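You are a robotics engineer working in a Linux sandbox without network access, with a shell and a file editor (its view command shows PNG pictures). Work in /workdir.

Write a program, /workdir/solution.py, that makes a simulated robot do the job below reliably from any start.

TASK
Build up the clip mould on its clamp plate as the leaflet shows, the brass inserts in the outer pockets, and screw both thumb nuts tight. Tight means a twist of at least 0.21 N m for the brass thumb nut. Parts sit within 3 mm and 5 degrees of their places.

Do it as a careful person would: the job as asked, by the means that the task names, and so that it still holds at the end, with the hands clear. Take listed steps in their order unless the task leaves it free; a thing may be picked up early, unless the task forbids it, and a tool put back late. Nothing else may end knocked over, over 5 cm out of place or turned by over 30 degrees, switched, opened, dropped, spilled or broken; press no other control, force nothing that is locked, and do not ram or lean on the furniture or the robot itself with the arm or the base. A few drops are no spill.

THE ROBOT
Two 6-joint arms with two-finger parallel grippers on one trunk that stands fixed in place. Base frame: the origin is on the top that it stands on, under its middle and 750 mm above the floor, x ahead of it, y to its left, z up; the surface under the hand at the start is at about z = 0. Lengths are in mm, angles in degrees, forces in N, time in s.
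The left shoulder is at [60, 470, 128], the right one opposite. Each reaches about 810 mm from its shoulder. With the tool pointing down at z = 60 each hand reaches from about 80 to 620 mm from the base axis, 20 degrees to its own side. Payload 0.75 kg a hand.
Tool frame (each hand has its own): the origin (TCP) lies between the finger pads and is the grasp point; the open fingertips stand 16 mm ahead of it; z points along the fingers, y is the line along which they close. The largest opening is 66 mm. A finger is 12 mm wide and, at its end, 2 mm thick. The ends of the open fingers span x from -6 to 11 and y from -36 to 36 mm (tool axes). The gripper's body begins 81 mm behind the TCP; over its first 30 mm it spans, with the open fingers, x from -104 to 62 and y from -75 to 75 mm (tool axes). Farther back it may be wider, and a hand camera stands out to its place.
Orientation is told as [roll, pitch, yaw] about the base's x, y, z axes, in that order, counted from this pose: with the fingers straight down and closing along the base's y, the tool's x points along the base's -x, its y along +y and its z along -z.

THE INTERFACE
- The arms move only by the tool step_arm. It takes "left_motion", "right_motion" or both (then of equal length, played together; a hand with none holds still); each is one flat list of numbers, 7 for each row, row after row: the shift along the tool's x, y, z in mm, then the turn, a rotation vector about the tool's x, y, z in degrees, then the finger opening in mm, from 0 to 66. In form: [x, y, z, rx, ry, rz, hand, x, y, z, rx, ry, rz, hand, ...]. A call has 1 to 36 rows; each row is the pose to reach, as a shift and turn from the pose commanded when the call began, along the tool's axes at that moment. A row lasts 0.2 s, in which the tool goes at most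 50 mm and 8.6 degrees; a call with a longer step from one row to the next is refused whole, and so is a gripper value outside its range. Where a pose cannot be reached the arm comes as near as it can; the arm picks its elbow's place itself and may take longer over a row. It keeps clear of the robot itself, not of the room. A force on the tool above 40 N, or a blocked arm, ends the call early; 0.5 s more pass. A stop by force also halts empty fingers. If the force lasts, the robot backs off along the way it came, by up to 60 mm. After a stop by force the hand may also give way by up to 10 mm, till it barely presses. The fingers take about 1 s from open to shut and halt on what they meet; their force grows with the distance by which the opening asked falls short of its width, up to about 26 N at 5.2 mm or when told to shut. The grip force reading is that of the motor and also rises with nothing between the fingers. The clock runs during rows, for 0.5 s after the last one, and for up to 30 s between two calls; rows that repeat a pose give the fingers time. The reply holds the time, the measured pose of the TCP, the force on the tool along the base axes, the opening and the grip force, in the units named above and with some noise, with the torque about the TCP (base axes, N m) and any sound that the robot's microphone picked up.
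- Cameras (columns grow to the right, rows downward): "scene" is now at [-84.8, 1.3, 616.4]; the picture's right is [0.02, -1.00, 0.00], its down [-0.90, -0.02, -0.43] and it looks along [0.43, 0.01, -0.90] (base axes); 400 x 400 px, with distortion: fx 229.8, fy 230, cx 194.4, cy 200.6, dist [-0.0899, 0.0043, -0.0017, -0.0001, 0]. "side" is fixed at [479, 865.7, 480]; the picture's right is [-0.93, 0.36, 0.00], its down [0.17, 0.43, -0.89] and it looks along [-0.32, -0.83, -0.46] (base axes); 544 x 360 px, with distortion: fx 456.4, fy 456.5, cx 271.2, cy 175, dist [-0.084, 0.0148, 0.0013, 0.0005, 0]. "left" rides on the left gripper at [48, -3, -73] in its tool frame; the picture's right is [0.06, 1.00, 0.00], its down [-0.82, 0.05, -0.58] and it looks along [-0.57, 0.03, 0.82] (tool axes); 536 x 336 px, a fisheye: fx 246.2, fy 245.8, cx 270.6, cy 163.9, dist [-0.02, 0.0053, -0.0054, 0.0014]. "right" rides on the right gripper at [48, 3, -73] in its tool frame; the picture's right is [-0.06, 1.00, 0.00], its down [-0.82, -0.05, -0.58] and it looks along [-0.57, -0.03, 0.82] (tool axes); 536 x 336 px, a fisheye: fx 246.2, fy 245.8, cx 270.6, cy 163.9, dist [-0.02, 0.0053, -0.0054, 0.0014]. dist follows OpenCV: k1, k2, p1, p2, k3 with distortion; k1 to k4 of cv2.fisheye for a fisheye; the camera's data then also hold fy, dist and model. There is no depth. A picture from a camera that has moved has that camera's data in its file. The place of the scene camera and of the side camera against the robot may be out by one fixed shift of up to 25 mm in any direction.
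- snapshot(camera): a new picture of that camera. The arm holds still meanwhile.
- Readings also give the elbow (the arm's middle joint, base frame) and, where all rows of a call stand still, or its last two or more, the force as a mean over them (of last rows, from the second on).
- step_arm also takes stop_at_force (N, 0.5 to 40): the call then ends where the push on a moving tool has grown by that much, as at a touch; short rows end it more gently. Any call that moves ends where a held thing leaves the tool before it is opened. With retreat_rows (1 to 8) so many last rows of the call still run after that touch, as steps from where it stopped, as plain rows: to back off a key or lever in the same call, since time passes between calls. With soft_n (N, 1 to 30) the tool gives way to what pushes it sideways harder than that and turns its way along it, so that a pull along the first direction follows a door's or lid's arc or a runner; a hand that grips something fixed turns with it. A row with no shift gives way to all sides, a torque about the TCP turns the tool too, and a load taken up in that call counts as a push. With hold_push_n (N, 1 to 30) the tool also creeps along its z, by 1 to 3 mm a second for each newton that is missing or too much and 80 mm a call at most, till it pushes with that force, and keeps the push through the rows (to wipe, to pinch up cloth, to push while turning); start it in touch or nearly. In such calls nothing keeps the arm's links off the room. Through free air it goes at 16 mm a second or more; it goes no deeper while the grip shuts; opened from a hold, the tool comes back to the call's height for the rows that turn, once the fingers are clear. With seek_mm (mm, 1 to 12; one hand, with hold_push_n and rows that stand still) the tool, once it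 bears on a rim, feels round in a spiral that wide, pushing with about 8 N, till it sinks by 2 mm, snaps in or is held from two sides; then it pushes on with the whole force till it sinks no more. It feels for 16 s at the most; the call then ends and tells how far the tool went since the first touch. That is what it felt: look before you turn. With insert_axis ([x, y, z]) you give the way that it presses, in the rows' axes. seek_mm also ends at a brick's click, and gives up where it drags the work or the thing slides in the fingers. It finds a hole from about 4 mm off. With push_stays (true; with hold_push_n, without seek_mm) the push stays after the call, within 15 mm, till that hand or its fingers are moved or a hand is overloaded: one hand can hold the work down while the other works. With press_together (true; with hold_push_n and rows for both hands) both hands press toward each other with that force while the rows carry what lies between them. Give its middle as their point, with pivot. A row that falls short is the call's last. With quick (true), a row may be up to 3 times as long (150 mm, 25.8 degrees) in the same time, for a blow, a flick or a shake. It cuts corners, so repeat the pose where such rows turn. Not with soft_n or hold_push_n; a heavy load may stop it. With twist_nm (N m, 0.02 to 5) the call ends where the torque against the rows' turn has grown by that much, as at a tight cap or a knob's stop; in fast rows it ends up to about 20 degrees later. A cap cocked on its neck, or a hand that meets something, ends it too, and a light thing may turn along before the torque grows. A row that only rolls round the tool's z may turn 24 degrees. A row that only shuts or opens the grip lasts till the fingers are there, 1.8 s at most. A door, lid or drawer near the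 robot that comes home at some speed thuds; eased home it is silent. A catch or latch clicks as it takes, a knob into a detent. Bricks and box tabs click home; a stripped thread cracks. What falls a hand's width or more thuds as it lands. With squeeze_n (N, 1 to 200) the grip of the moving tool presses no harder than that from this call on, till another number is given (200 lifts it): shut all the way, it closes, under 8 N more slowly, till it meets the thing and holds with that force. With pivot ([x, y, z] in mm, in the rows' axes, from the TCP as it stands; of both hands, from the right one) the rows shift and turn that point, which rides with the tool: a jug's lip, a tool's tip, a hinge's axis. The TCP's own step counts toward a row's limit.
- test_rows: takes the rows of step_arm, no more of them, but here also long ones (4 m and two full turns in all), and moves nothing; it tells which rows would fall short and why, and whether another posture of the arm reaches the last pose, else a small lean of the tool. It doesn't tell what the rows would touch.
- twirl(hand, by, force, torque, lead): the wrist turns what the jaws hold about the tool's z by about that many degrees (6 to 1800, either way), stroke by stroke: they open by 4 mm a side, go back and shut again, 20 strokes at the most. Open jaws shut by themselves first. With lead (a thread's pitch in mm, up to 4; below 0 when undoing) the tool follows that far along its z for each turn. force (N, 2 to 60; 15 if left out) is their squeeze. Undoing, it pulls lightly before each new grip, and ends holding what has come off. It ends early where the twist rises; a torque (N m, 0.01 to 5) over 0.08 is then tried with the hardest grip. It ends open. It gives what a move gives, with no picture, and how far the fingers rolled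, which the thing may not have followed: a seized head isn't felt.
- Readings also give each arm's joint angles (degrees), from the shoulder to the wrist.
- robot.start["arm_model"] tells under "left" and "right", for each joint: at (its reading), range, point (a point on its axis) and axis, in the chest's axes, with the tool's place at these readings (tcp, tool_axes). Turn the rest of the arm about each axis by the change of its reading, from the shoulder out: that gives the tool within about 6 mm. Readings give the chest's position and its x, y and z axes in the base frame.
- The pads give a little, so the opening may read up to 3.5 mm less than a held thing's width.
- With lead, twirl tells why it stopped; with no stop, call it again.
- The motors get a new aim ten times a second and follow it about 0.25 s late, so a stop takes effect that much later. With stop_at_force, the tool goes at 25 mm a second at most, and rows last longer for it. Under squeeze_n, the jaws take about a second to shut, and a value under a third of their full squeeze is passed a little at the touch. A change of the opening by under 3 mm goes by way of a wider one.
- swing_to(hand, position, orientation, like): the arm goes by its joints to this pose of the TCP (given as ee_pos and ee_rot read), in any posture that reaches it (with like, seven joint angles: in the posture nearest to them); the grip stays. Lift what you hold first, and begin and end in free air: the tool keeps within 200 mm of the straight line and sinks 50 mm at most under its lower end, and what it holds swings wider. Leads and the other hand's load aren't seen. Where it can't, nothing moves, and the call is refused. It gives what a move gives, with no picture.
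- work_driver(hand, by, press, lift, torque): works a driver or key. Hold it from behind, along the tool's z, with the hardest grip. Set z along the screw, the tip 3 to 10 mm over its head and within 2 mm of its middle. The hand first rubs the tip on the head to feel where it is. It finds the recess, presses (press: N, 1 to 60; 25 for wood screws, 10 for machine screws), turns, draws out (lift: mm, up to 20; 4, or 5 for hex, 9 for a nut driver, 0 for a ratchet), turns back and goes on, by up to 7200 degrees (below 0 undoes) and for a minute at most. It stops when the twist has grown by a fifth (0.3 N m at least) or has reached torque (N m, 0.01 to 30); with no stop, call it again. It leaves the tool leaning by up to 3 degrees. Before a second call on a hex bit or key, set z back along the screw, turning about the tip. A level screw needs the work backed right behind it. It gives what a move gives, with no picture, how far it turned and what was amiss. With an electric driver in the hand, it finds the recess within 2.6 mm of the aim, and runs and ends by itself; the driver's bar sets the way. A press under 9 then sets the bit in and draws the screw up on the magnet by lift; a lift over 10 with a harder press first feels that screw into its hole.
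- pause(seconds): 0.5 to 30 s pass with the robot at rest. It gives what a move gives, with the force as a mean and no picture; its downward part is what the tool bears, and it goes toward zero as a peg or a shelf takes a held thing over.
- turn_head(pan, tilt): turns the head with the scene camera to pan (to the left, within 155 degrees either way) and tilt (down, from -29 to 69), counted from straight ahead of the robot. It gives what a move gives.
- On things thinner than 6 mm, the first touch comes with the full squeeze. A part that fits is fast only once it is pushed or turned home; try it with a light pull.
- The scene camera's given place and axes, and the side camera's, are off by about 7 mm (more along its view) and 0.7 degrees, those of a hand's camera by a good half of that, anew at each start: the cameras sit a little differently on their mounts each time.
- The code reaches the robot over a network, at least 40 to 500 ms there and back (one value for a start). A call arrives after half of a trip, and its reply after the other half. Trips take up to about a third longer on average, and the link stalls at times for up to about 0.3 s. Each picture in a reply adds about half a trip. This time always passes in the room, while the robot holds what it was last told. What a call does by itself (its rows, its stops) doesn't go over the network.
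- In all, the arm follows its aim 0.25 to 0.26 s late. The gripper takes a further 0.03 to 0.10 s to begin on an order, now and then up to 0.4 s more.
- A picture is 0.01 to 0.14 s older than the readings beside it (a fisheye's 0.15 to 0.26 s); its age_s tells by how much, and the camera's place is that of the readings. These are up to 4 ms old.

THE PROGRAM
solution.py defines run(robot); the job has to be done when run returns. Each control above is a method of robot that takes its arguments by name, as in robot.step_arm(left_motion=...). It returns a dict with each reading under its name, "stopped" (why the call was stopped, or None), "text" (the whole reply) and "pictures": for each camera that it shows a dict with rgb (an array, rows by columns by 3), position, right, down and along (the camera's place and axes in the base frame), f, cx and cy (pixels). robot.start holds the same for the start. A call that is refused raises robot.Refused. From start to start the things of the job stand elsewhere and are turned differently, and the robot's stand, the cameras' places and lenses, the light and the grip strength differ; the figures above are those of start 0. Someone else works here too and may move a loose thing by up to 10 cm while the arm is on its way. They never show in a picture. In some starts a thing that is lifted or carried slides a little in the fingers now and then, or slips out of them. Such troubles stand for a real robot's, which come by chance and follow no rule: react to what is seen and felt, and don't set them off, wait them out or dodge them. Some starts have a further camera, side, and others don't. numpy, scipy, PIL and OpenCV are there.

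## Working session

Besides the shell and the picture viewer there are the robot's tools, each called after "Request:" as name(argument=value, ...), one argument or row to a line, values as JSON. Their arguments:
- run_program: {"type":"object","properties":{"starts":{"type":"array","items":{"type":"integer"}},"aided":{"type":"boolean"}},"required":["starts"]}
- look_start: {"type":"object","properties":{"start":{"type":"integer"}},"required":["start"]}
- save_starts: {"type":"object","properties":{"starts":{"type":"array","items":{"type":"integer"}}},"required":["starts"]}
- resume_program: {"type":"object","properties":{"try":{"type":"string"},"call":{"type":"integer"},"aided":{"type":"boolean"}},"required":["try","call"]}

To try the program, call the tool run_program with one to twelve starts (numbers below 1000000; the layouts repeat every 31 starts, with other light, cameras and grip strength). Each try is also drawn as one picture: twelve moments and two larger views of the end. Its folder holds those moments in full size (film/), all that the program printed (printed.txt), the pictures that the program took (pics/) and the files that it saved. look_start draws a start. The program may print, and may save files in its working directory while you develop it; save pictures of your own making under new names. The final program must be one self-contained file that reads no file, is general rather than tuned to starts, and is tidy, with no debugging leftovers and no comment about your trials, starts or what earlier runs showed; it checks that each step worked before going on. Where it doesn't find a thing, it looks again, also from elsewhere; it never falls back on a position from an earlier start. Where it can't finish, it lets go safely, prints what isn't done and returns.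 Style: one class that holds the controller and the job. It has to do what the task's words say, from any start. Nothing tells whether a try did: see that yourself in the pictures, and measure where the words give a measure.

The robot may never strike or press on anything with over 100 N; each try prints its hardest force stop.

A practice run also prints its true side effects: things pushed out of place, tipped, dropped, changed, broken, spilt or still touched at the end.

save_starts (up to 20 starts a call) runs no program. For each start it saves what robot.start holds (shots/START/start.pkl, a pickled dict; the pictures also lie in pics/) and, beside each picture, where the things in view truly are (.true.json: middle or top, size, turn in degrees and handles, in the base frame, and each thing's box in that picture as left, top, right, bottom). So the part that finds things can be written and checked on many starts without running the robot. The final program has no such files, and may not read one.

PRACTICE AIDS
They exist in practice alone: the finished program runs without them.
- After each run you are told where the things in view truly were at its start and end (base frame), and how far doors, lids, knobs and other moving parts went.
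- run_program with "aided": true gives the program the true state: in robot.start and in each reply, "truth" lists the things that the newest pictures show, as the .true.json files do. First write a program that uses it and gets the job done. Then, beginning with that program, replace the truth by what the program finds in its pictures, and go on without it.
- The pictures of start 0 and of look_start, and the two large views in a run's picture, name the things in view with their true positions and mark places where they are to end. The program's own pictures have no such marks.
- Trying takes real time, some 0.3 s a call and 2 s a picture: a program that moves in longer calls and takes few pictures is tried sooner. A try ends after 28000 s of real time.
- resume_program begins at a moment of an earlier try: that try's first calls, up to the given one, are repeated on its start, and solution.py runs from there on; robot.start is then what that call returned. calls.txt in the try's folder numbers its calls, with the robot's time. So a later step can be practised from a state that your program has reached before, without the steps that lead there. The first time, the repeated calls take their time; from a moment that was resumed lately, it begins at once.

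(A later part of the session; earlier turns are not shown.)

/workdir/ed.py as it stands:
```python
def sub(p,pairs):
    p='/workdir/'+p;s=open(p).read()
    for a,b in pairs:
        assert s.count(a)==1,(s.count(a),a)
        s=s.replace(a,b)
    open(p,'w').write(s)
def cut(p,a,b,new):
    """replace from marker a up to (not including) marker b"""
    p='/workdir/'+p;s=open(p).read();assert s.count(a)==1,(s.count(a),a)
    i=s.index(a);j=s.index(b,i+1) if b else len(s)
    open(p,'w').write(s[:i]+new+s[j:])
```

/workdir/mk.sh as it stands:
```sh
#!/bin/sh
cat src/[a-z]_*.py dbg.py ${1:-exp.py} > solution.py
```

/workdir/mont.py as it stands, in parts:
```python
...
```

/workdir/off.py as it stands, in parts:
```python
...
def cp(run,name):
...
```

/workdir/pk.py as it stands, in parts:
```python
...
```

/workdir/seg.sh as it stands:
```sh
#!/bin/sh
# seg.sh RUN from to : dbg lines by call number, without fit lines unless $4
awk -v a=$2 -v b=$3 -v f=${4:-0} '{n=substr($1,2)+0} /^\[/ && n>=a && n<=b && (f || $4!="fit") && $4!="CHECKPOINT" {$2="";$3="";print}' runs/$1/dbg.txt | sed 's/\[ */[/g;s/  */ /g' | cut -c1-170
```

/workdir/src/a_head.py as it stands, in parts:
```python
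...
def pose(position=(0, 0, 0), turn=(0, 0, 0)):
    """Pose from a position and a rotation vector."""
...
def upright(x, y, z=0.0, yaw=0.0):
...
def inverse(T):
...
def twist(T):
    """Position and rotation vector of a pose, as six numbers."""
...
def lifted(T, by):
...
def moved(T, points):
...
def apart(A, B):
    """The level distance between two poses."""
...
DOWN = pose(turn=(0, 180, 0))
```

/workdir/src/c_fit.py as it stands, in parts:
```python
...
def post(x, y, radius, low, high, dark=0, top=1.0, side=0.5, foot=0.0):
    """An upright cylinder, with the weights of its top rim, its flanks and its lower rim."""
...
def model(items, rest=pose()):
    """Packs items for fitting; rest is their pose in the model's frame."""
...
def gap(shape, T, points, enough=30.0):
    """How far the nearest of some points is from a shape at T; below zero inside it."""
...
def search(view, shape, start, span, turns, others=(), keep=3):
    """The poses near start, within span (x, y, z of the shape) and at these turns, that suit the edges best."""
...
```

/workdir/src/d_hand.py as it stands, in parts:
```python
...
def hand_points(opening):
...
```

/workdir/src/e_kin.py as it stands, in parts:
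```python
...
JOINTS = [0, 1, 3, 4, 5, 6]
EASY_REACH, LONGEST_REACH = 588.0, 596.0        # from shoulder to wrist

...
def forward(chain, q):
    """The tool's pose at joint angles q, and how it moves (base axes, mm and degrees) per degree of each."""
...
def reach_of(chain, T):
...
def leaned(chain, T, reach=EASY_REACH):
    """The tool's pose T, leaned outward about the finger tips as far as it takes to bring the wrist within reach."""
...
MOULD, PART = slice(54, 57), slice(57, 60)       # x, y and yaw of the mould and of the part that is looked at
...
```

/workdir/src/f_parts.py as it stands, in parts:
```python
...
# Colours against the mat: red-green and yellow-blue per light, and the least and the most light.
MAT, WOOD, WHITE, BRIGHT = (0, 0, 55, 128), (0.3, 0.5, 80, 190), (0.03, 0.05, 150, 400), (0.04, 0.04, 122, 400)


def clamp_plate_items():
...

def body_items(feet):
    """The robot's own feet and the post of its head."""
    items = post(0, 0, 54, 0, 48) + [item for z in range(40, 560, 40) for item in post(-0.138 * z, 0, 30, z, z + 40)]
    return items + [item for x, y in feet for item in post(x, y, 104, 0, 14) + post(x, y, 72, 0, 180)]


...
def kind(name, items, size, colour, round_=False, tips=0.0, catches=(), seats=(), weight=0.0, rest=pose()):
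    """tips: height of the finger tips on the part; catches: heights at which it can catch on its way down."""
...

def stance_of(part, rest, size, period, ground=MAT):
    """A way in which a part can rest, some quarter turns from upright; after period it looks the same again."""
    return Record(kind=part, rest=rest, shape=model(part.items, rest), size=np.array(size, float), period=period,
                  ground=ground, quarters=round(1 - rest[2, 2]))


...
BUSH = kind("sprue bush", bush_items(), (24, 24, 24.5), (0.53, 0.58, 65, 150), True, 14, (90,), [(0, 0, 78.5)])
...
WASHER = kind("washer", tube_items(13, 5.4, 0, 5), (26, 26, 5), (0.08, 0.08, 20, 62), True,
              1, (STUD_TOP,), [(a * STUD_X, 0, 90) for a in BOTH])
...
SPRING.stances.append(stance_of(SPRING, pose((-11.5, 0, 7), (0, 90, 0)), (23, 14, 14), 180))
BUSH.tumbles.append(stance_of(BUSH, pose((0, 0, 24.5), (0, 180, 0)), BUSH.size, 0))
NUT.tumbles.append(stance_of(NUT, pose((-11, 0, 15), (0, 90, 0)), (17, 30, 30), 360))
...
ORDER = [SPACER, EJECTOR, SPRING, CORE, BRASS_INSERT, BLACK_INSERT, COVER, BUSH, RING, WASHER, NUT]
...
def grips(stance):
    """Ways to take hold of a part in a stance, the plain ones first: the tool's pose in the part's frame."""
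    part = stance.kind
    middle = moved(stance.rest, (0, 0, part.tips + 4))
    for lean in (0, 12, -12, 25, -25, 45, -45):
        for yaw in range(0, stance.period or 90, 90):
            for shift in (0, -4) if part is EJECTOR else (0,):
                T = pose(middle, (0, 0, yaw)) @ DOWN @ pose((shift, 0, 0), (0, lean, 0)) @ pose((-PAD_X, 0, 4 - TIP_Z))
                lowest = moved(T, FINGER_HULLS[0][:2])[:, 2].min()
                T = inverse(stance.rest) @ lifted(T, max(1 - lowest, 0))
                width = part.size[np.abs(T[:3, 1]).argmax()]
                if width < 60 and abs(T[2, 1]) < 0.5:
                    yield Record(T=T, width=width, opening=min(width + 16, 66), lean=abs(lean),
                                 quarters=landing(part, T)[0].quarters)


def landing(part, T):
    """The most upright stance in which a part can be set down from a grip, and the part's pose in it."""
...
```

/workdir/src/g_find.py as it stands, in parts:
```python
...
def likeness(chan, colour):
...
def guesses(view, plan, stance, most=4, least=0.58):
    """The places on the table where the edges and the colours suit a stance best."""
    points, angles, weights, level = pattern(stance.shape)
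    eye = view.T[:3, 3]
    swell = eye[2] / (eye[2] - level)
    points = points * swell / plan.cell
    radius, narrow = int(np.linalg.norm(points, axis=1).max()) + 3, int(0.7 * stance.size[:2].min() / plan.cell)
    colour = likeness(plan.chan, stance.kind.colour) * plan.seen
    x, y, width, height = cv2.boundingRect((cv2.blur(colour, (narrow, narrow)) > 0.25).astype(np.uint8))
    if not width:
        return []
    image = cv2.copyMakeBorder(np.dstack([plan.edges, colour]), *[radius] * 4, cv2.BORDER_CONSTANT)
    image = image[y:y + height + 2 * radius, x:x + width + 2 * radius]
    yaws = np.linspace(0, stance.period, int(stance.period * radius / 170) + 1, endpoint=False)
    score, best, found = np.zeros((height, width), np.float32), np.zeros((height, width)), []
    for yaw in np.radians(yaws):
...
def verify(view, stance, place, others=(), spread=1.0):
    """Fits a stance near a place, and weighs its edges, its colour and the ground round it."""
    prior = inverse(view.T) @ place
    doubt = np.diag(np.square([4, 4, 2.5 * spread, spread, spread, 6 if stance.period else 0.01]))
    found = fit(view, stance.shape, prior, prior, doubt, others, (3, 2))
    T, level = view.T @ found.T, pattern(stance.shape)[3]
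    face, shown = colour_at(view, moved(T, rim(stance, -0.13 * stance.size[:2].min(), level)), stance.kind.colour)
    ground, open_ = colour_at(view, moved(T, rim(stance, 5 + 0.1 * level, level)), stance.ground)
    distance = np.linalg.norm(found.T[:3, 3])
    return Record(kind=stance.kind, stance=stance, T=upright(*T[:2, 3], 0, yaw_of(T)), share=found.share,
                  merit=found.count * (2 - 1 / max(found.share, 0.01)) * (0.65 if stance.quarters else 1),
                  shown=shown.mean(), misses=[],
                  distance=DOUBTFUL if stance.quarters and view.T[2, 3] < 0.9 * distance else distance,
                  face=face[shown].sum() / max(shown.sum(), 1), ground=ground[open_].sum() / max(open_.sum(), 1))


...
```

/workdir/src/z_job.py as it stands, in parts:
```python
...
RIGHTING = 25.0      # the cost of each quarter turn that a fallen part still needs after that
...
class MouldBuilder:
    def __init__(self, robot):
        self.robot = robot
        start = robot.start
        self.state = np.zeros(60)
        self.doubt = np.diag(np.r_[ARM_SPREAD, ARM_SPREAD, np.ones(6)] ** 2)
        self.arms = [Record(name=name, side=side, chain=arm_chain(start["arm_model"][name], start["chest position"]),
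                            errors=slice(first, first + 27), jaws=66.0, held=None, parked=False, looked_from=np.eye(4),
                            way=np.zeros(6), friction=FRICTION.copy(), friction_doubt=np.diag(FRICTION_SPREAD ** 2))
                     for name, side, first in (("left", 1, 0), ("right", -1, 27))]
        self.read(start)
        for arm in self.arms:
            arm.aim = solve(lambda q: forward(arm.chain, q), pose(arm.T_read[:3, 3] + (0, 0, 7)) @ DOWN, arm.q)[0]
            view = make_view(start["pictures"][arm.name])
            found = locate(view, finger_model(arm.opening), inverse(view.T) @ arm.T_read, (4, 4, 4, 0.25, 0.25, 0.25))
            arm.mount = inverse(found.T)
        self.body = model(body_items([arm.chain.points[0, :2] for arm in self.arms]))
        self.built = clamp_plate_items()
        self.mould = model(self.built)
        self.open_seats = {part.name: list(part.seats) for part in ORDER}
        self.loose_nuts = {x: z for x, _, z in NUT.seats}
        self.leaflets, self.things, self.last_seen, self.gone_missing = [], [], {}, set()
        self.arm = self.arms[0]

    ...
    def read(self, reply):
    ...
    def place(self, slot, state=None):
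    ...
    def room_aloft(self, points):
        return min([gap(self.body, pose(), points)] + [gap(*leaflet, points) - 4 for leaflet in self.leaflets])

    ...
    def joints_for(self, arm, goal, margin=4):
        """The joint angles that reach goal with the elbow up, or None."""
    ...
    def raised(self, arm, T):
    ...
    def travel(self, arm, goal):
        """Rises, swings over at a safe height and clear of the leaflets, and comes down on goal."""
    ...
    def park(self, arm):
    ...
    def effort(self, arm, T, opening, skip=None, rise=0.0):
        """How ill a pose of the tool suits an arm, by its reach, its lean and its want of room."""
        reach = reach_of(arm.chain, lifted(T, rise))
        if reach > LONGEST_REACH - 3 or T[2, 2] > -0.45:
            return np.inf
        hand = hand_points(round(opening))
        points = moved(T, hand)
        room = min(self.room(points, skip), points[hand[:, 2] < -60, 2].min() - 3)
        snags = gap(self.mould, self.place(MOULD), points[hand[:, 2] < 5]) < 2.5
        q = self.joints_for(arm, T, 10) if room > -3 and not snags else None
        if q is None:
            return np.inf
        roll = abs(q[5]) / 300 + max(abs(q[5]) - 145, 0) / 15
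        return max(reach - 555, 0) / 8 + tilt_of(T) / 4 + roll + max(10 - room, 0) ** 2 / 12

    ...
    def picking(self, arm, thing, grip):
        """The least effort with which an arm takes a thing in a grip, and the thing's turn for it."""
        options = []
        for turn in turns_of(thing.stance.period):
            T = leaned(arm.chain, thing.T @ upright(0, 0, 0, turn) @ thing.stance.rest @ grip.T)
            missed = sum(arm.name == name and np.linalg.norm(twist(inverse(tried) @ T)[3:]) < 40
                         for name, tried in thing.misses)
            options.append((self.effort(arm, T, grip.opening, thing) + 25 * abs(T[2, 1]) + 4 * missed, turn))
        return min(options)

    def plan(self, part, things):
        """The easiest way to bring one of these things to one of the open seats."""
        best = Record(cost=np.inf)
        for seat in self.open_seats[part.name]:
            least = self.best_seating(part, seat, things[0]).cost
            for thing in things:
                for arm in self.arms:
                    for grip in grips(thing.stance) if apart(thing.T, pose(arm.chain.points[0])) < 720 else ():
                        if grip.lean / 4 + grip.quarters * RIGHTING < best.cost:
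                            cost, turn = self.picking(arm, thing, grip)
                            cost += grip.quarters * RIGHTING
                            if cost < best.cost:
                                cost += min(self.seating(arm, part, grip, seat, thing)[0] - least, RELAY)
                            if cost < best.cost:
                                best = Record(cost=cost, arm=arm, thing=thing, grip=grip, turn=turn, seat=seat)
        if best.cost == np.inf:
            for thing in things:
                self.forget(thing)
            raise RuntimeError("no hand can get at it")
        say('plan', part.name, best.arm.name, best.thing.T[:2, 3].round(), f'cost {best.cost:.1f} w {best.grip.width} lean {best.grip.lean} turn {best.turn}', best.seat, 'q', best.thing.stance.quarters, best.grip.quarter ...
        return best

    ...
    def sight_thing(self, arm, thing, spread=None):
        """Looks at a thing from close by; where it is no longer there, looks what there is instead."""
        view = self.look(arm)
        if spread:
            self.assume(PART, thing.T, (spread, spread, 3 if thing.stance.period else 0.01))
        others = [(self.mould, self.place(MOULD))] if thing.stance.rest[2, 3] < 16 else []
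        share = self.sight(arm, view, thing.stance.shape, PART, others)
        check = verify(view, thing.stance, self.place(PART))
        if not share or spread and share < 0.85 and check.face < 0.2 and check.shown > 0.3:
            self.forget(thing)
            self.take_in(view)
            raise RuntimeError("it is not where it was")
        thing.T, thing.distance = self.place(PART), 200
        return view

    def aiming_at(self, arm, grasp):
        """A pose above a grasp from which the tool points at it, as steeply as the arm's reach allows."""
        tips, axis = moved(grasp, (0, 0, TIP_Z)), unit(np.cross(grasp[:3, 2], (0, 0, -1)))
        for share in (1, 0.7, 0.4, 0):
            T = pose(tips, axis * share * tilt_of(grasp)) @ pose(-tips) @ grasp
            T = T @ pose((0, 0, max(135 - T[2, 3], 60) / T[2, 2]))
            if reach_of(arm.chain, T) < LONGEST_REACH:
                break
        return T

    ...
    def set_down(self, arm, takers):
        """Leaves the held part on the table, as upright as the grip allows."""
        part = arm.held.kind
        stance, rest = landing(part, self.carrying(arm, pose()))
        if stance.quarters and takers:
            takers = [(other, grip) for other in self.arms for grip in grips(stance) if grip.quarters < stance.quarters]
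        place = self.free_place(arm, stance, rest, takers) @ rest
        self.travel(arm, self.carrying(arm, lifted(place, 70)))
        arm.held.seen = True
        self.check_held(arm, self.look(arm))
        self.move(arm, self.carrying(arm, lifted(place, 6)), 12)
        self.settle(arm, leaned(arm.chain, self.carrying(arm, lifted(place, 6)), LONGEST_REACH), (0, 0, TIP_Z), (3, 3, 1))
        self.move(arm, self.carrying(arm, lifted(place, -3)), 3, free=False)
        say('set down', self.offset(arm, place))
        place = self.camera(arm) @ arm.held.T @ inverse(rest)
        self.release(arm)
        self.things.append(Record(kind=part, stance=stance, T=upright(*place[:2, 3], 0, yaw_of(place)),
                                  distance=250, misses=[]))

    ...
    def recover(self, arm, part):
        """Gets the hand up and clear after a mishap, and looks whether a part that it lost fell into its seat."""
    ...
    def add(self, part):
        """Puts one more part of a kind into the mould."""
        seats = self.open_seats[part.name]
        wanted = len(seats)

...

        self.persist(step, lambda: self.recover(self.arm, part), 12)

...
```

View /workdir/v/a.png

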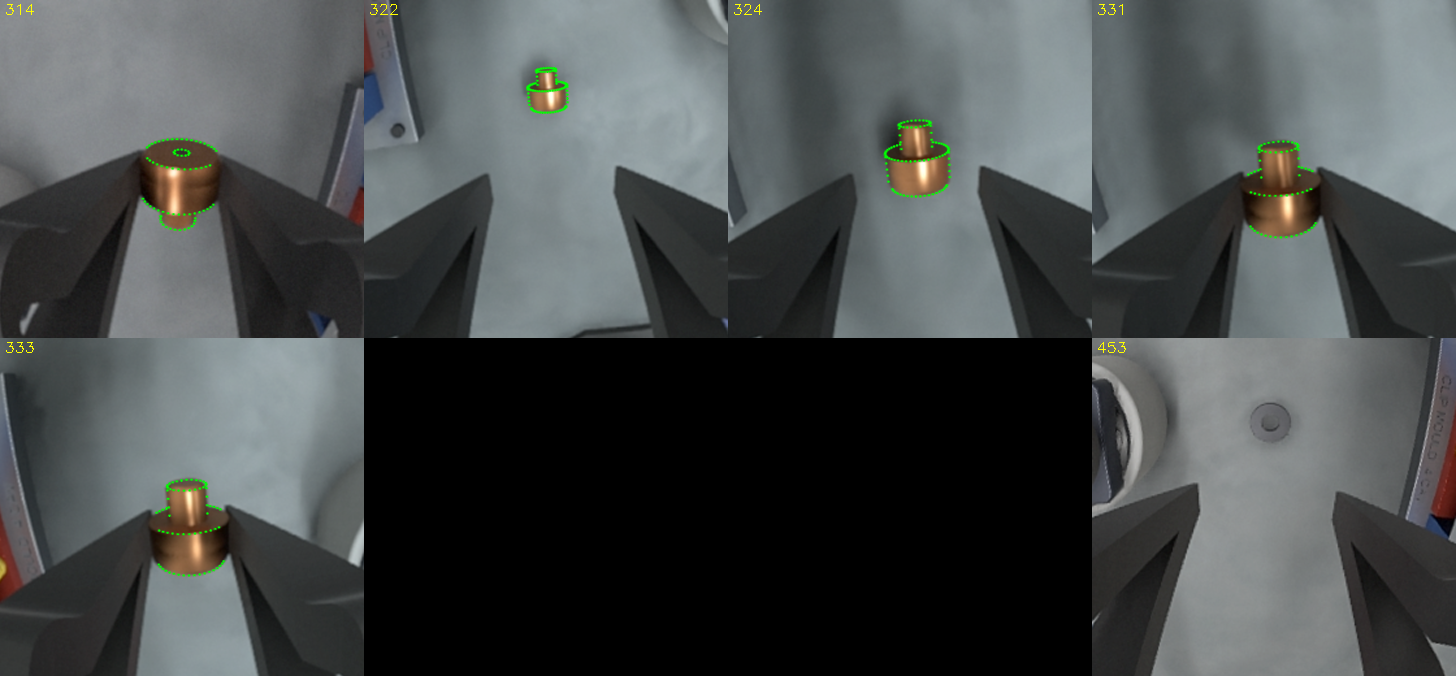

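```bash
cd /workdir && cat > exp3.py <<'E'
import re
def run(robot):
    b=MouldBuilder(robot);arm=b.arms[1];foot=arm.chain.points[0,:2];out=[]
    def probe(goals):
        back=inverse(forward(arm.chain,arm.aim)[0])
        r=robot.test_rows(right_motion=np.ravel([[*twist(back@T),66] for T in goals]).tolist())
        return r['text']
    b.park(arm)
    first=True
    for az in (0,45,80,-45):
      for z in (18,54,135):
        for lean,yaw in ((0,0),(0,90),(0,150),(15,0),(-15,0),(-15,150)):
            if az!=45 and (lean or yaw==150): continue
            rs=np.arange(250,90,-6.)
            goals=[upright(*foot,0,az)@pose((r,0,z),(0,-lean,0))@upright(0,0,0,yaw-az*(yaw>100))@DOWN for r in rs]
            t=probe(goals)
            if first: print(t[:700]);first=False
            m=re.search(r'row (\d+): ([^;]*)',t)
            if m:
                i=int(m[1])-1;q=b.joints_for(arm,goals[i],-50)
                print(az,z,lean,yaw,'r',rs[i],'reach',round(reach_of(arm.chain,goals[i])),'q',q.round() if q is not None else None,m[2][-22:])
            else: print(az,z,lean,yaw,'free')
E
./mk.sh exp3.py
```

```text
(no output)
```

Request:
run_program(
  starts=[0],
)

```text
start 0: the program ran to its end; ended at 6 s after 37 calls; force stops 0; side effects: none; picture: runs/024_start0/film.png
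truly, at the start (base frame, mm): blue spacer block middle [246.0, 312.0, 17.0], turned 83.0 degrees; yellow return spring middle [374.0, 81.0, 12.0], turned 87.0 degrees; thick black washer middle [442.0, -217.0, 16.0], turned -94.0 degrees; blue spacer block middle [117.0, 246.0, 17.0], turned 73.0 degrees; yellow return spring middle [192.0, 393.0, 12.0], turned -96.0 degrees; thick black washer middle [436.0, -320.0, 16.0], turned -94.0 degrees; red ejector plate middle [129.0, 45.0, 29.0], turned 103.0 degrees; pocketed core plate middle [368.0, 326.0, 9.0], turned -86.0 degrees; brass core insert middle [181.0, -133.0, 8.0], turned -84.0 degrees; black core insert middle [308.0, -179.0, 8.0], turned -106.0 degrees; black core insert middle [266.0, -273.0, 8.0], turned -105.0 degrees; brass core insert middle [290.0, -225.0, 8.0], turned -70.0 degrees; cavity cover plate middle [402.0, -75.0, 11.0], turned -166.0 degrees; copper sprue bush middle [108.0, -202.0, 12.0], turned -5.0 degrees; steel locating ring middle [450.0, -414.0, 5.0], turned 18.0 degrees; brass thumb nut middle [344.0, -357.0, 9.0], turned -36.0 degrees
truly, at the end (base frame, mm): blue spacer block middle [246.0, 312.0, 17.0], turned 83.0 degrees; yellow return spring middle [374.0, 81.0, 12.0], turned 87.0 degrees; thick black washer middle [442.0, -217.0, 16.0], turned -94.0 degrees; blue spacer block middle [117.0, 246.0, 17.0], turned 73.0 degrees; yellow return spring middle [192.0, 393.0, 12.0], turned -96.0 degrees; thick black washer middle [436.0, -320.0, 16.0], turned -94.0 degrees; red ejector plate middle [129.0, 45.0, 29.0], turned 103.0 degrees; pocketed core plate middle [368.0, 326.0, 9.0], turned -86.0 degrees; brass core insert middle [181.0, -133.0, 8.0], turned -84.0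 degrees; black core insert middle [308.0, -179.0, 8.0], turned -106.0 degrees; black core insert middle [266.0, -273.0, 8.0], turned -105.0 degrees; brass core insert middle [290.0, -225.0, 8.0], turned -70.0 degrees; cavity cover plate middle [402.0, -75.0, 11.0], turned -166.0 degrees; copper sprue bush middle [108.0, -202.0, 12.0], turned -5.0 degrees; steel locating ring middle [450.0, -414.0, 5.0], turned 18.0 degrees; brass thumb nut middle [344.0, -357.0, 9.0], turned -36.0 degrees
right hand would fall short: row 21, 22, 23, 24, 25, 26, 27 (row 21: the arm would meet the robot's body; short by 7.0 mm and 0.0 degrees; no clear posture reaches the last pose from here)
0 18 0 0 r 130.0 reach 158 q [  0. -29. 161.  -0.  48.  -0.]  meet the robot's body
0 18 0 90 r 166.0 reach 189 q [  0. -20. 155.  -0.  45. -90.]  meet the robot's body
0 54 0 0 r 118.0 reach 173 q [  0. -40. 158.  -0.  61.  -0.]  meet the robot's body
0 54 0 90 r 160.0 reach 203 q [  0. -28. 152.  -0.  56. -90.]  meet the robot's body
0 135 0 0 free
0 135 0 90 free
45 18 0 0 r 130.0 reach 158 q [ 45. -29. 161.  -0.  48.  -0.]  meet the robot's body
45 18 0 90 r 172.0 reach 194 q [ 45. -18. 154.  -0.  45. -90.]  meet the robot's body
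45 18 0 150 r 172.0 reach 194 q [  45.  -18.  154.   -0.   45. -105.]  meet the robot's body
45 18 15 0 r 190.0 reach 161 q [ 45. -25. 160.  -0.  29.  -0.]  meet the robot's body
45 18 -15 0 r 118.0 reach 189 q [ 45. -17. 155.   0.  58.  -0.]  meet the robot's body
45 18 -15 150 r 160.0 reach 227 q [  45.   -9.  147.   -0.   57. -105.]  meet the robot's body
45 54 0 0 r 124.0 reach 177 q [ 45. -38. 157.  -0.  61.  -0.]  meet the robot's body
45 54 0 90 r 166.0 reach 208 q [ 45. -27. 151.  -0.  56. -90.]  meet the robot's body
45 54 0 150 r 166.0 reach 208 q [  45.  -27.  151.   -0.   56. -105.]  meet the robot's body
45 54 15 0 r 130.0 reach 142 q [ 45. -52. 164.  -0.  53.  -0.]  meet the robot's body
45 54 -15 0 r 118.0 reach 207 q [ 45. -25. 151.   0.  69.  -0.]  meet the robot's body
45 54 -15 150 r 154.0 reach 238 q [  45.  -17.  145.   -0.   67. -105.]  meet the robot's body
45 135 0 0 free
45 135 0 90 free
45 135 0 150 free
45 135 15 0 free
45 135 -15 0 free
45 135 -15 150 free
80 18 0 0 r 130.0 reach 158 q [ 80. -29. 161.  -0.  48.  -0.]  meet the robot's body
80 18 0 90 r 160.0 reach 183 q [ 80. -21. 156.  -0.  45. -90.]  meet the robot's body
80 54 0 0 r 118.0 reach 173 q [ 80. -40. 158.  -0.  61.  -0.]  meet the robot's body
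80 54 0 90 r 160.0 reach 203 q [ 80. -28. 152.  -0.  56. -90.]  meet the robot's body
80 135 0 0 free
80 135 0 90 free
-45 18 0 0 r 130.0 reach 158 q [-45. -29. 161.  -0.  48.  -0.]  meet the robot's body
-45 18 0 90 r 172.0 reach 194 q [-45. -18. 154.  -0.  45. -90.]  meet the robot's body
-45 54 0 0 r 124.0 reach 177 q [-45. -38. 157.  -0.  61.  -0.]  meet the robot's body
-45 54 0 90 r 166.0 reach 208 q [-45. -27. 151.  -0.  56. -90.]  meet the robot's body
-45 135 0 0 free
-45 135 0 90 free
```

```bash
cd /workdir && python - <<'E'
s=open('exp3.py').read()
i=s.index('    first=True')
s=s[:i]+'''    for az in (0,-50,-95):
      for z in (18,170):
        line=[]
        for lean,yaw in ((0,0),(0,90),(0,180),(25,0),(25,180)):
            rs=np.arange(280,30,-8.)
            goals=[upright(0,0,0,az)@pose((r,0,z),(0,-lean,0))@upright(0,0,0,yaw)@DOWN for r in rs]
            if b.joints_for(arm,goals[0],10) is None: line.append('-');continue
            b.travel(arm,lifted(goals[0],170-z))
            t=probe(goals)
            m=re.search(r'row (\\d+): ([^;]*)',t)
            if m:
                i=int(m[1])-1
                line.append(f"{lean},{yaw}: r {rs[i]:.0f} gap {gap(b.body,pose(),moved(goals[i],hand_points(66)),80):.0f} {m[2][-4:]}")
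        print(az,z,' | '.join(line))
'''
open('exp3.py','w').write(s)
E
./mk.sh exp3.py
```

```text
(no output)
```

Request:
run_program(
  starts=[0],
)

```text
start 0: the program crashed; ended at 10 s after 4 calls; force stops 0; side effects: none; picture: runs/025_start0/film.png
truly, at the start (base frame, mm): blue spacer block middle [246.0, 312.0, 17.0], turned 83.0 degrees; yellow return spring middle [374.0, 81.0, 12.0], turned 87.0 degrees; thick black washer middle [442.0, -217.0, 16.0], turned -94.0 degrees; blue spacer block middle [117.0, 246.0, 17.0], turned 73.0 degrees; yellow return spring middle [192.0, 393.0, 12.0], turned -96.0 degrees; thick black washer middle [436.0, -320.0, 16.0], turned -94.0 degrees; red ejector plate middle [129.0, 45.0, 29.0], turned 103.0 degrees; pocketed core plate middle [368.0, 326.0, 9.0], turned -86.0 degrees; brass core insert middle [181.0, -133.0, 8.0], turned -84.0 degrees; black core insert middle [308.0, -179.0, 8.0], turned -106.0 degrees; black core insert middle [266.0, -273.0, 8.0], turned -105.0 degrees; brass core insert middle [290.0, -225.0, 8.0], turned -70.0 degrees; cavity cover plate middle [402.0, -75.0, 11.0], turned -166.0 degrees; copper sprue bush middle [108.0, -202.0, 12.0], turned -5.0 degrees; steel locating ring middle [450.0, -414.0, 5.0], turned 18.0 degrees; brass thumb nut middle [344.0, -357.0, 9.0], turned -36.0 degrees
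truly, at the end (base frame, mm): blue spacer block middle [246.0, 312.0, 17.0], turned 83.0 degrees; yellow return spring middle [374.0, 81.0, 12.0], turned 87.0 degrees; thick black washer middle [442.0, -217.0, 16.0], turned -94.0 degrees; blue spacer block middle [117.0, 246.0, 17.0], turned 73.0 degrees; yellow return spring middle [192.0, 393.0, 12.0], turned -96.0 degrees; thick black washer middle [436.0, -320.0, 16.0], turned -94.0 degrees; red ejector plate middle [129.0, 45.0, 29.0], turned 103.0 degrees; pocketed core plate middle [368.0, 326.0, 9.0], turned -86.0 degrees; brass core insert middle [181.0, -133.0, 8.0], turned -84.0 degrees; black core insert middle [308.0, -179.0, 8.0], turned -106.0 degrees; black core insert middle [266.0, -273.0, 8.0], turned -105.0 degrees; brass core insert middle [290.0, -225.0, 8.0], turned -70.0 degrees; cavity cover plate middle [402.0, -75.0, 11.0], turned -166.0 degrees; copper sprue bush middle [108.0, -202.0, 12.0], turned -5.0 degrees; steel locating ring middle [450.0, -414.0, 5.0], turned 18.0 degrees; brass thumb nut middle [344.0, -357.0, 9.0], turned -36.0 degrees
Traceback (most recent call last):
  File "solution.py", line 1887, in run
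    b.travel(arm,lifted(goals[0],170-z))
    ~~~~~~~~^^^^^^^^^^^^^^^^^^^^^^^^^^^^
  File "solution.py", line 1196, in travel
    self.follow(arm, path + way + (self.straight(arm, goal, 30, last) if goal[2, 3] < TRAVEL_Z else []), hold=3)
    ~~~~~~~~~~~^^^^^^^^^^^^^^^^^^^^^^^^^^^^^^^^^^^^^^^^^^^^^^^^^^^^^^^^^^^^^^^^^^^^^^^^^^^^^^^^^^^^^^^^^^^^^^^^^
  File "solution.py", line 1106, in follow
    self.send(arm, aims + aims[-1:] * hold, **options)
    ~~~~~~~~~^^^^^^^^^^^^^^^^^^^^^^^^^^^^^^^^^^^^^^^^^
  File "solution.py", line 1063, in send
    self.play_rows(arm, motion, **options)
    ~~~~~~~~~~~~~~^^^^^^^^^^^^^^^^^^^^^^^^
  File "solution.py", line 1070, in play_rows
    raise RuntimeError(reason)
RuntimeError: stopped in row 9 (right hand): the arm was blocked (hand on the other arm); the commanded pose is now the measured one
```

```bash
cd /workdir && sed -i 's/    b.park(arm)/    b.park(b.arms[0]);b.park(arm)/' exp3.py && ./mk.sh exp3.py
```

```text
(no output)
```

Request:
run_program(
  starts=[0],
)

```text
start 0: the program ran to its end; ended at 183 s after 76 calls; force stops 0; side effects: none; picture: runs/026_start0/film.png
truly, at the start (base frame, mm): blue spacer block middle [246.0, 312.0, 17.0], turned 83.0 degrees; yellow return spring middle [374.0, 81.0, 12.0], turned 87.0 degrees; thick black washer middle [442.0, -217.0, 16.0], turned -94.0 degrees; blue spacer block middle [117.0, 246.0, 17.0], turned 73.0 degrees; yellow return spring middle [192.0, 393.0, 12.0], turned -96.0 degrees; thick black washer middle [436.0, -320.0, 16.0], turned -94.0 degrees; red ejector plate middle [129.0, 45.0, 29.0], turned 103.0 degrees; pocketed core plate middle [368.0, 326.0, 9.0], turned -86.0 degrees; brass core insert middle [181.0,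 -133.0, 8.0], turned -84.0 degrees; black core insert middle [308.0, -179.0, 8.0], turned -106.0 degrees; black core insert middle [266.0, -273.0, 8.0], turned -105.0 degrees; brass core insert middle [290.0, -225.0, 8.0], turned -70.0 degrees; cavity cover plate middle [402.0, -75.0, 11.0], turned -166.0 degrees; copper sprue bush middle [108.0, -202.0, 12.0], turned -5.0 degrees; steel locating ring middle [450.0, -414.0, 5.0], turned 18.0 degrees; brass thumb nut middle [344.0, -357.0, 9.0], turned -36.0 degrees
truly, at the end (base frame, mm): blue spacer block middle [246.0, 312.0, 17.0], turned 83.0 degrees; yellow return spring middle [374.0, 81.0, 12.0], turned 87.0 degrees; thick black washer middle [442.0, -217.0, 16.0], turned -94.0 degrees; blue spacer block middle [117.0, 246.0, 17.0], turned 73.0 degrees; yellow return spring middle [192.0, 393.0, 12.0], turned -96.0 degrees; thick black washer middle [436.0, -320.0, 16.0], turned -94.0 degrees; red ejector plate middle [129.0, 45.0, 29.0], turned 103.0 degrees; pocketed core plate middle [368.0, 326.0, 9.0], turned -86.0 degrees; brass core insert middle [181.0, -133.0, 8.0], turned -84.0 degrees; black core insert middle [308.0, -179.0, 8.0], turned -106.0 degrees; black core insert middle [266.0, -273.0, 8.0], turned -105.0 degrees; brass core insert middle [290.0, -225.0, 8.0], turned -70.0 degrees; cavity cover plate middle [402.0, -75.0, 11.0], turned -166.0 degrees; copper sprue bush middle [108.0, -202.0, 12.0], turned -5.0 degrees; steel locating ring middle [450.0, -414.0, 5.0], turned 18.0 degrees; brass thumb nut middle [344.0, -357.0, 9.0], turned -36.0 degrees
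0 18 0,0: r 80 gap -1 body | 0,90: r 96 gap -5 body | 0,180: r 112 gap -5 body | 25,0: r 120 gap -9 body | 25,180: r 176 gap -0 body
0 170 0,90: r 40 gap -19 body | 0,180: r 64 gap -20 body | 25,0: r 64 gap -19 body | 25,180: r 120 gap -18 body
-50 18 0,0: r 80 gap -5 body | 0,90: r 96 gap -5 body | 0,180: r 120 gap -3 body | 25,0: r 120 gap -16 body | 25,180: r 184 gap 4 body
-50 170 0,90: r 48 gap -20 body | 25,0: r 48 gap -19 body | 25,180: r 128 gap -18 body
-95 18 0,0: r 80 gap -12 body | 0,90: r 104 gap -2 body | 0,180: r 128 gap -8 body | - | 25,180: r 184 gap -4 body
-95 170 0,0: r 48 gap -19 body | 0,90: r 72 gap -19 body | 0,180: r 48 gap -19 body | 25,0: r 80 gap -19 body | 25,180: r 144 gap -18 body
```

```bash
cd /workdir && cat > /tmp/e5.py <<'E'
from ed import *
sub('src/f_parts.py',[('''def body_items(feet):
    """The robot's own feet and the post of its head."""
    items = post(0, 0, 54, 0, 48) + [item for z in range(40, 560, 40) for item in post(-0.138 * z, 0, 30, z, z + 40)]
    return items + [item for x, y in feet for item in post(x, y, 104, 0, 14) + post(x, y, 72, 0, 180)]
''','''def body_items(feet, neck, column):
    """The post of the robot's head and the columns of its arms, with these radii."""
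    items = post(0, 0, 54, 0, 48) + [item for z in range(40, 560, 40) for item in post(-0.138 * z, 0, neck, z, z + 40)]
    return items + [item for x, y in feet for item in post(x, y, 104, 0, 14) + post(x, y, column, 0, 185)]
'''),
('def stance_of(part, rest, size, period, ground=MAT):','def stance_of(part, rest, size, period, ground=MAT, colour=None):'),
('ground=ground, quarters=','ground=ground, colour=colour or part.colour, quarters='),
('''BUSH.tumbles.append(''','''WASHER.tumbles += [stance_of(WASHER, way.rest, way.size, 0, way.ground, GLARE) for way in WASHER.stances]
BUSH.tumbles.append('''),
('(0.04, 0.04, 122, 400)\n','(0.04, 0.04, 122, 400)\nGLARE = (0.04, 0.02, 55, 115)       # black steel that mirrors the light\n'),
('''lean=abs(lean),
                                 quarters=landing(part, T)[0].quarters)''','lean=abs(lean))'),
])
sub('src/g_find.py',[('likeness(plan.chan, stance.kind.colour)','likeness(plan.chan, stance.colour)'),('level)), stance.kind.colour)','level)), stance.colour)')])
sub('src/e_kin.py',[('EASY_REACH, LONGEST_REACH = 588.0, 596.0 ','SHORTEST_REACH, EASY_REACH, LONGEST_REACH = 172.0, 588.0, 596.0 ')])
sub('src/z_job.py',[('''        self.body = model(body_items([arm.chain.points[0, :2] for arm in self.arms]))
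''','''        feet = [arm.chain.points[0, :2] for arm in self.arms]
        self.body, self.keep_out = model(body_items(feet, 30, 72)), model(body_items(feet, 33, 105))
'''),
('min([gap(self.body, pose(), points)]','min([gap(self.keep_out, pose(), points)]'),
('if reach > LONGEST_REACH - 3 or T[2, 2] > -0.45:','if reach > LONGEST_REACH - 3 or reach_of(arm.chain, T) < SHORTEST_REACH or T[2, 2] > -0.45:'),
('''                        if grip.lean / 4 + grip.quarters * RIGHTING < best.cost:
                            cost, turn = self.picking(arm, thing, grip)
                            cost += grip.quarters * RIGHTING
''','''                        if grip.lean / 4 < best.cost:
                            cost, turn = self.picking(arm, thing, grip)
'''),
('''            T = leaned(arm.chain, thing.T @ upright(0, 0, 0, turn) @ thing.stance.rest @ grip.T)
            missed = sum(arm.name == name and np.linalg.norm(twist(inverse(tried) @ T)[3:]) < 40
                         for name, tried in thing.misses)
            options.append((self.effort(arm, T, grip.opening, thing) + 25 * abs(T[2, 1]) + 4 * missed, turn))
''','''            place = thing.T @ upright(0, 0, 0, turn) @ thing.stance.rest
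            T = leaned(arm.chain, place @ grip.T)
            cost = sum(1 + 5 * (np.linalg.norm(twist(inverse(tried) @ T)[3:]) < 40)
                       for name, tried in thing.misses if name == arm.name)
            if thing.stance.quarters:
                cost += RIGHTING * landing(thing.kind, inverse(place) @ T)[0].quarters
            options.append((cost + self.effort(arm, T, grip.opening, thing) + 25 * abs(T[2, 1]), turn))
'''),
("best.thing.stance.quarters, best.grip.quarters)","best.thing.stance.quarters)"),
('''            takers = [(other, grip) for other in self.arms for grip in grips(stance) if grip.quarters < stance.quarters]
''','''            takers = [(other, grip) for other in self.arms for grip in grips(stance)
                      if landing(part, grip.T)[0].quarters < stance.quarters]
'''),
('''        for share in (1, 0.7, 0.4, 0):
''','''        final = self.joints_for(arm, leaned(arm.chain, grasp))
        for share in (1, 0.7, 0.4, 0):
'''),
('''            if reach_of(arm.chain, T) < LONGEST_REACH:
                break
''','''            q = self.joints_for(arm, self.raised(arm, T))
            if reach_of(arm.chain, T) < LONGEST_REACH and q is not None and (final is None or abs(q[5] - final[5]) < 120):
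                break
'''),
('''        if not share or spread and share < 0.85 and check.face < 0.2 and check.shown > 0.3:
''','''        odd = share < 0.85 and apart(thing.T, self.place(PART)) > 4 and check.face < 0.2 and check.shown > 0.3
        if not share or odd:
'''),
('lambda: self.recover(self.arm, part), 12)','lambda: self.recover(self.arm, part), 16)'),
])
E
PYTHONPATH=. python /tmp/e5.py; for x in "0 330 350" "13 232 275" "15 110 130" "3 168 200"; do set -- $x; echo "--- $1"; ./seg.sh 023_start$1 $2 $3 | grep -E "plan|held|relay|=====|MISH|in hand|opening"| cut -c1-100 | sed 's/RuntimeError//'; done
```

```text
--- 0
[338 opening 46.2 48.0
[339 STOPPED step_arm stopped in row 6 (right hand): the held thing left the tool; the commanded pos
[339 MISHAP ('stopped in row 6 (right hand): the held thing left the tool; the commanded
[344 plan locating ring right [449. -414.] cost 0.0 w 48.0 lean 0 turn 0 (0, 0, 90) q 0 0
[346 plan locating ring right [449. -415.] cost 0.0 w 48.0 lean 0 turn 0 (0, 0, 90) q 0 0
[350 opening 45.9 48.0
--- 13
[233 ===== brass insert
[233 plan brass insert right [289. -224.] cost 1.8 w 34.0 lean 0 turn 0 (41, 0, 60) q 0 0
[235 plan brass insert right [289. -225.] cost 1.8 w 34.0 lean 0 turn 0 (41, 0, 60) q 0 0
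[239 opening 33.7 34.0
[241 in hand [0.6 -0.1 0.3 -0. -0.3 0.1] 0.88 0.35 n 66 2
[241 held [3.04 -0.23 26.88 -0.26 0.63 0.16] seating 5.9 turn 0 best 5.4 left
[242 STOPPED step_arm stopped in row 9 (right hand): the held thing left the tool; the commanded pos
[242 MISHAP ('stopped in row 9 (right hand): the held thing left the tool; the commanded
[247 plan brass insert right [293. -226.] cost 1.8 w 34.0 lean 0 turn 0 (41, 0, 60) q 0 0
[249 plan brass insert right [293. -226.] cost 1.8 w 34.0 lean 0 turn 0 (41, 0, 60) q 0 0
[254 opening 33.7 34.0
[256 MISHAP ('it has slipped out')
[257 STOPPED step_arm stopped in row 1 (right hand): the held thing left the tool; the commanded pos
[257 MISHAP ('stopped in row 1 (right hand): the held thing left the tool; the commanded
[262 plan brass insert right [289. -223.] cost 1.8 w 34.0 lean 0 turn 0 (41, 0, 60) q 0 0
[264 plan brass insert right [289. -222.] cost 1.8 w 34.0 lean 0 turn 0 (41, 0, 60) q 0 0
[268 opening 33.7 34.0
[270 in hand [-0.2 -0.1 0.3 -0. -0.4 0.1] 0.86 0.35 n 64 2
[270 held [2.27 -0.23 26.63 -0.27 0.77 0.13] seating 6.2 turn 0 best 5.4 left
[272 in hand [-0.2 -0.1 0.5 -0. -0. 0.2] 0.82 0.34 n 60 2
[274 in hand [-0.1 0. 0.1 0. 0. 0. ] 0.82 0.36 n 61 2
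--- 15
[111 plan ejector plate left [369. 109.] cost 0.9 w 56.0 lean 0 turn 180 (0, 0, 16) q 0 0
[117 opening 55.4 56.0
[119 in hand [0.8 0. 0.2 0.1 0.1 0.1] 0.76 0.34 n 190 2
[119 held [4.18 -0.02 19.26 0.08 0.32 0.13] seating 4.5 turn 180 best 4.1 right
[120 STOPPED step_arm stopped in row 10 (left hand): the held thing left the tool; the commanded pos
[120 MISHAP ('stopped in row 10 (left hand): the held thing left the tool; the commanded
[125 plan ejector plate left [355. 93.] cost 0.9 w 56.0 lean 0 turn 180 (0, 0, 16) q 0 0
[127 plan ejector plate left [355. 94.] cost 0.9 w 56.0 lean 0 turn 180 (0, 0, 16) q 0 0
--- 3
[168 ===== core plate
[168 plan core plate left [373. 146.] cost 5.3 w 56.0 lean 0 turn 0 (0, 0, 50) q 0 0
[171 plan core plate left [371. 149.] cost 5.3 w 56.0 lean 0 turn 0 (0, 0, 50) q 0 0
[175 opening 56.0 56.0
[176 STOPPED step_arm stopped in row 6 (left hand): the held thing left the tool; the commanded pose
[176 MISHAP ('stopped in row 6 (left hand): the held thing left the tool; the commanded 
[181 plan core plate left [371. 148.] cost 5.3 w 56.0 lean 0 turn 0 (0, 0, 50) q 0 0
[183 plan core plate left [371. 148.] cost 5.3 w 56.0 lean 0 turn 0 (0, 0, 50) q 0 0
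[187 opening 56.0 56.0
[188 STOPPED step_arm stopped in row 6 (left hand): the held thing left the tool; the commanded pose
[188 MISHAP ('stopped in row 6 (left hand): the held thing left the tool; the commanded 
[193 plan core plate left [371. 149.] cost 5.3 w 56.0 lean 0 turn 0 (0, 0, 50) q 0 0
[195 plan core plate left [371. 148.] cost 5.3 w 56.0 lean 0 turn 0 (0, 0, 50) q 0 0
[200 opening 56.0 56.0
```

```bash
cd /workdir && for x in "10 125" "11 228" "13 81" "2 226" "2 378" "5 273"; do set -- $x; echo "--- $1"; ./seg.sh 023_start$1 $(($2-4)) $(($2+40)) 1 | awk -v n=$2 '{c=substr($1,2)+0} (c==n && $2=="fit") || $2=="plan"' | head -4 | cut -c1-100; done; for d in runs/023_*; do echo -n "$(grep -c relay $d/dbg.txt)/$(grep -c stirred $d/dbg.txt) "; done; echo; grep -h inspect runs/023_*/dbg.txt | awk '{$1=$2=$3="";print}' | python -c "
import sys,re,collections,numpy as np
d=collections.defaultdict(list)
for l in sys.stdin:
    m=re.match(r'\s*inspect (.*) (\d\.\d\d) (\d+) \[(.*)\]',l)
    if m: v=np.array(m[4].split(),float);d[m[1]].append((float(m[2]),int(m[3]),np.linalg.norm(v[:3]),np.linalg.norm(v[3:])))
for k,v in d.items(): v=np.array(v);print(k,len(v),'min share/count',v[:,0].min(),v[:,1].min(),'bad',[tuple(x.round(1).tolist()) for x in v if x[2]>=3 or x[3]>=4.5 or x[0]<=.6])
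"
```

```text
--- 10
[121 plan spring left [246. 244.] cost 0.0 w 14.0 lean 0 turn 300 (0, -20, 25.5) q 0 0
[123 plan spring left [248. 243.] cost 0.0 w 14.0 lean 0 turn 300 (0, -20, 25.5) q 0 0
[125 fit 71 moved [0. 0. 0. 0. 0. 0.] share 0.00 n 0 rms 0.00 stray 0.0
[126 plan spring left [158. 116.] cost 0.0 w 14.0 lean 0 turn 270 (0, -20, 25.5) q 0 0
--- 11
[226 plan brass insert left [200. 21.] cost 0.1 w 34.0 lean 0 turn 0 (41, 0, 60) q 0 0
[228 fit 192 moved [0. 0. 0. 0. 0. 0.] share 0.00 n 0 rms 0.00 stray 0.0
[233 plan brass insert left [124. 76.] cost 0.2 w 34.0 lean 0 turn 180 (41, 0, 60) q 0 0
[235 plan brass insert left [124. 76.] cost 0.2 w 34.0 lean 0 turn 180 (41, 0, 60) q 0 0
--- 13
[79 plan spacer right [320. -2.] cost 0.0 w 56.0 lean 0 turn 180 (-66.0, 0, 16) q 0 0
[81 fit 231 moved [0. 0. 0. 0. 0. 0.] share 0.00 n 0 rms 0.00 stray 0.0
[84 plan spacer left [319. 87.] cost 5.0 w 26.0 lean 0 turn 180 (-66.0, 0, 16) q 0 0
[87 plan spacer left [319. 87.] cost 5.0 w 26.0 lean 0 turn 180 (-66.0, 0, 16) q 0 0
--- 2
[224 plan black insert right [250. -571.] cost 0.1 w 34.0 lean 0 turn 180 (-17, 0, 60) q 0 0
[226 fit 192 moved [-8.2 4.8 0.1 0. 0. 0.9] share 0.41 n 36 rms 0.46 stray 1.1
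[227 plan black insert right [291. -158.] cost 0.1 w 34.0 lean 0 turn 0 (-17, 0, 60) q 0 0
[229 plan black insert right [291. -158.] cost 0.1 w 34.0 lean 0 turn 0 (-17, 0, 60) q 0 0
--- 2
[375 plan washer left [120. -0.] cost 0.0 w 26.0 lean 0 turn 180 (66.0, 0, 90) q 0 0
[378 fit 125 moved [-1.2 1.2 0.5 0. 0. -0. ] share 0.80 n 58 rms 0.57 stray 0.6
--- 5
[269 plan black insert right [361. -129.] cost 0.0 w 34.0 lean 0 turn 0 (-17, 0, 60) q 0 0
[271 plan black insert right [360. -126.] cost 0.0 w 34.0 lean 0 turn 0 (-17, 0, 60) q 0 0
[273 fit 192 moved [-0. 0. 0. -0. -0. 0.] share 0.00 n 0 rms 0.00 stray 0.0
[274 plan black insert right [209. -282.] cost 0.0 w 34.0 lean 0 turn 0 (-17, 0, 60) q 0 0
2/1 4/2 6/0 1/0 5/0 1/3 1/1 2/4 5/0 2/1 5/3 2/3 
spacer 24 min share/count 0.95 65.0 bad []
ejector plate 11 min share/count 0.8 152.0 bad []
spring 22 min share/count 0.83 15.0 bad []
core plate 11 min share/count 0.91 210.0 bad []
brass insert 22 min share/count 0.84 60.0 bad []
black insert 25 min share/count 0.61 43.0 bad [(0.8, 56.0, 7.8, 2.1), (0.9, 63.0, 11.8, 1.5), (0.8, 58.0, 11.4, 1.5)]
cover plate 11 min share/count 0.8 110.0 bad []
sprue bush 10 min share/count 0.68 38.0 bad []
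locating ring 20 min share/count 0.51 28.0 bad [(0.6, 32.0, 0.9, 0.1), (0.6, 31.0, 0.7, 0.4), (0.6, 31.0, 0.9, 0.2), (0.5, 28.0, 0.7, 0.3), (0.5, 29.0, 0.7, 0.8), (0.6, 31.0, 0.5, 0.6), (0.6, 32.0, 0.6, 0.5), (0.5, 29.0, 0.4, 0.4), (0.5, 30.0, 0.8, 0.1), (0.5, 29.0, 0.6, 0.4)]
washer 21 min share/count 0.31 21.0 bad [(0.4, 21.0, 2.7, 0.7), (0.3, 24.0, 21.5, 0.4), (0.3, 25.0, 22.3, 0.2)]
thumb nut 18 min share/count 0.81 65.0 bad []
```

```bash
cd /workdir && grep -E "inspect (black|washer)" runs/023_*/dbg.txt | awk '{s=$0; n=split(s,a,"["); split(a[3],v," "); if (v[3]>3 || v[3]<-3 || v[1]>2.5 || v[1]<-2.5) print}' | cut -c10-130; grep -h -B1 -E "plan|gripping" runs/023_*/dbg.txt | grep " fit " | sed 's/.*fit \([0-9]*\).*share \([0-9.]*\).*/\1 \2/' | sort -k1,1n -k2,2n | awk '{c[$1]++; if (c[$1]<=4) s[$1]=s[$1]" "$2} END{for(k in s) print k,c[k],s[k]}'; python - <<'E'
from off import *
for d in sorted(glob.glob('runs/023_*')):
    b=cp(d[5:],'map');import collections
    n=collections.Counter(t.kind.name for t in b.things)
    print(d[14:],[(k.name,n[k.name]) for k in ORDER if n[k.name]!=len(k.seats)],[(t.kind.name,t.T[:2,3].round().tolist(),round(t.share,2),int(t.distance)) for t in b.things if t.stance.quarters or n[t.kind.name]>max(1,len(t.kind.seats))])
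E
```

```text
start0/dbg.txt:[259 918s 114c] inspect black insert 0.78 56 [-2.62 -0.6   7.29  0.37 -2.08  0.08]
start13/dbg.txt:[322 1181s 171c] inspect black insert 0.88 63 [-3.74 -1.04 11.1   0.46 -1.39  0.04]
start2/dbg.txt:[247 958s 112c] inspect black insert 0.81 58 [-3.68 -0.95 10.74  0.45 -1.38 -0.1 ]
start3/dbg.txt:[439 1387s 168c] inspect washer 0.31 24 [-0.83 -1.01 21.49  0.22 -0.29 -0.  ]
start3/dbg.txt:[441 1391s 168c] inspect washer 0.32 25 [ 0.55  0.29 22.29 -0.1   0.14 -0.  ]
71 49  0.93 0.94 0.95 0.95
125 52  0.74 0.77 0.78 0.78
126 36  0.73 0.76 0.76 0.76
160 24  0.95 0.96 0.96 0.96
172 53  0.85 0.86 0.86 0.86
192 102  0.66 0.71 0.73 0.75
231 62  0.81 0.85 0.86 0.86
384 22  0.96 0.98 0.98 0.99
438 37  0.73 0.74 0.76 0.77
560 32  0.86 0.87 0.91 0.92
0 [] []
10 [('core plate', 0)] []
11 [] []
12 [] []
13 [] []
15 [] []
2 [('black insert', 3)] [('spring', [60.0, 264.0], 0.94, 2000), ('black insert', [250.0, -571.0], 0.8, 579), ('black insert', [227.0, -263.0], 0.91, 393), ('black insert', [297.0, -160.0], 0.88, 424)]
3 [] []
4 [] []
5 [] []
7 [] [('sprue bush', [190.0, -6.0], 0.81, 386)]
9 [] []
```

```bash
cd /workdir && python ov.py 023_start13 322,324,326 1.5 130,0,410,220 3 && cp v/a.png v/b.png && python ov.py 023_start3 437,439,441 1.5 130,0,410,220 3 && cp v/a.png v/c.png && python pk.py 023_start2 226,247,249 1.5 130,0,410,220 3 && python -c "
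import cv2,numpy as np
ims=[cv2.imread(f'v/{k}.png') for k in 'bca'];w=max(i.shape[1] for i in ims)
cv2.imwrite('v/a.png',np.vstack([cv2.copyMakeBorder(i,0,0,0,w-i.shape[1],0) for i in ims]))"
```

```text
(no output)
```

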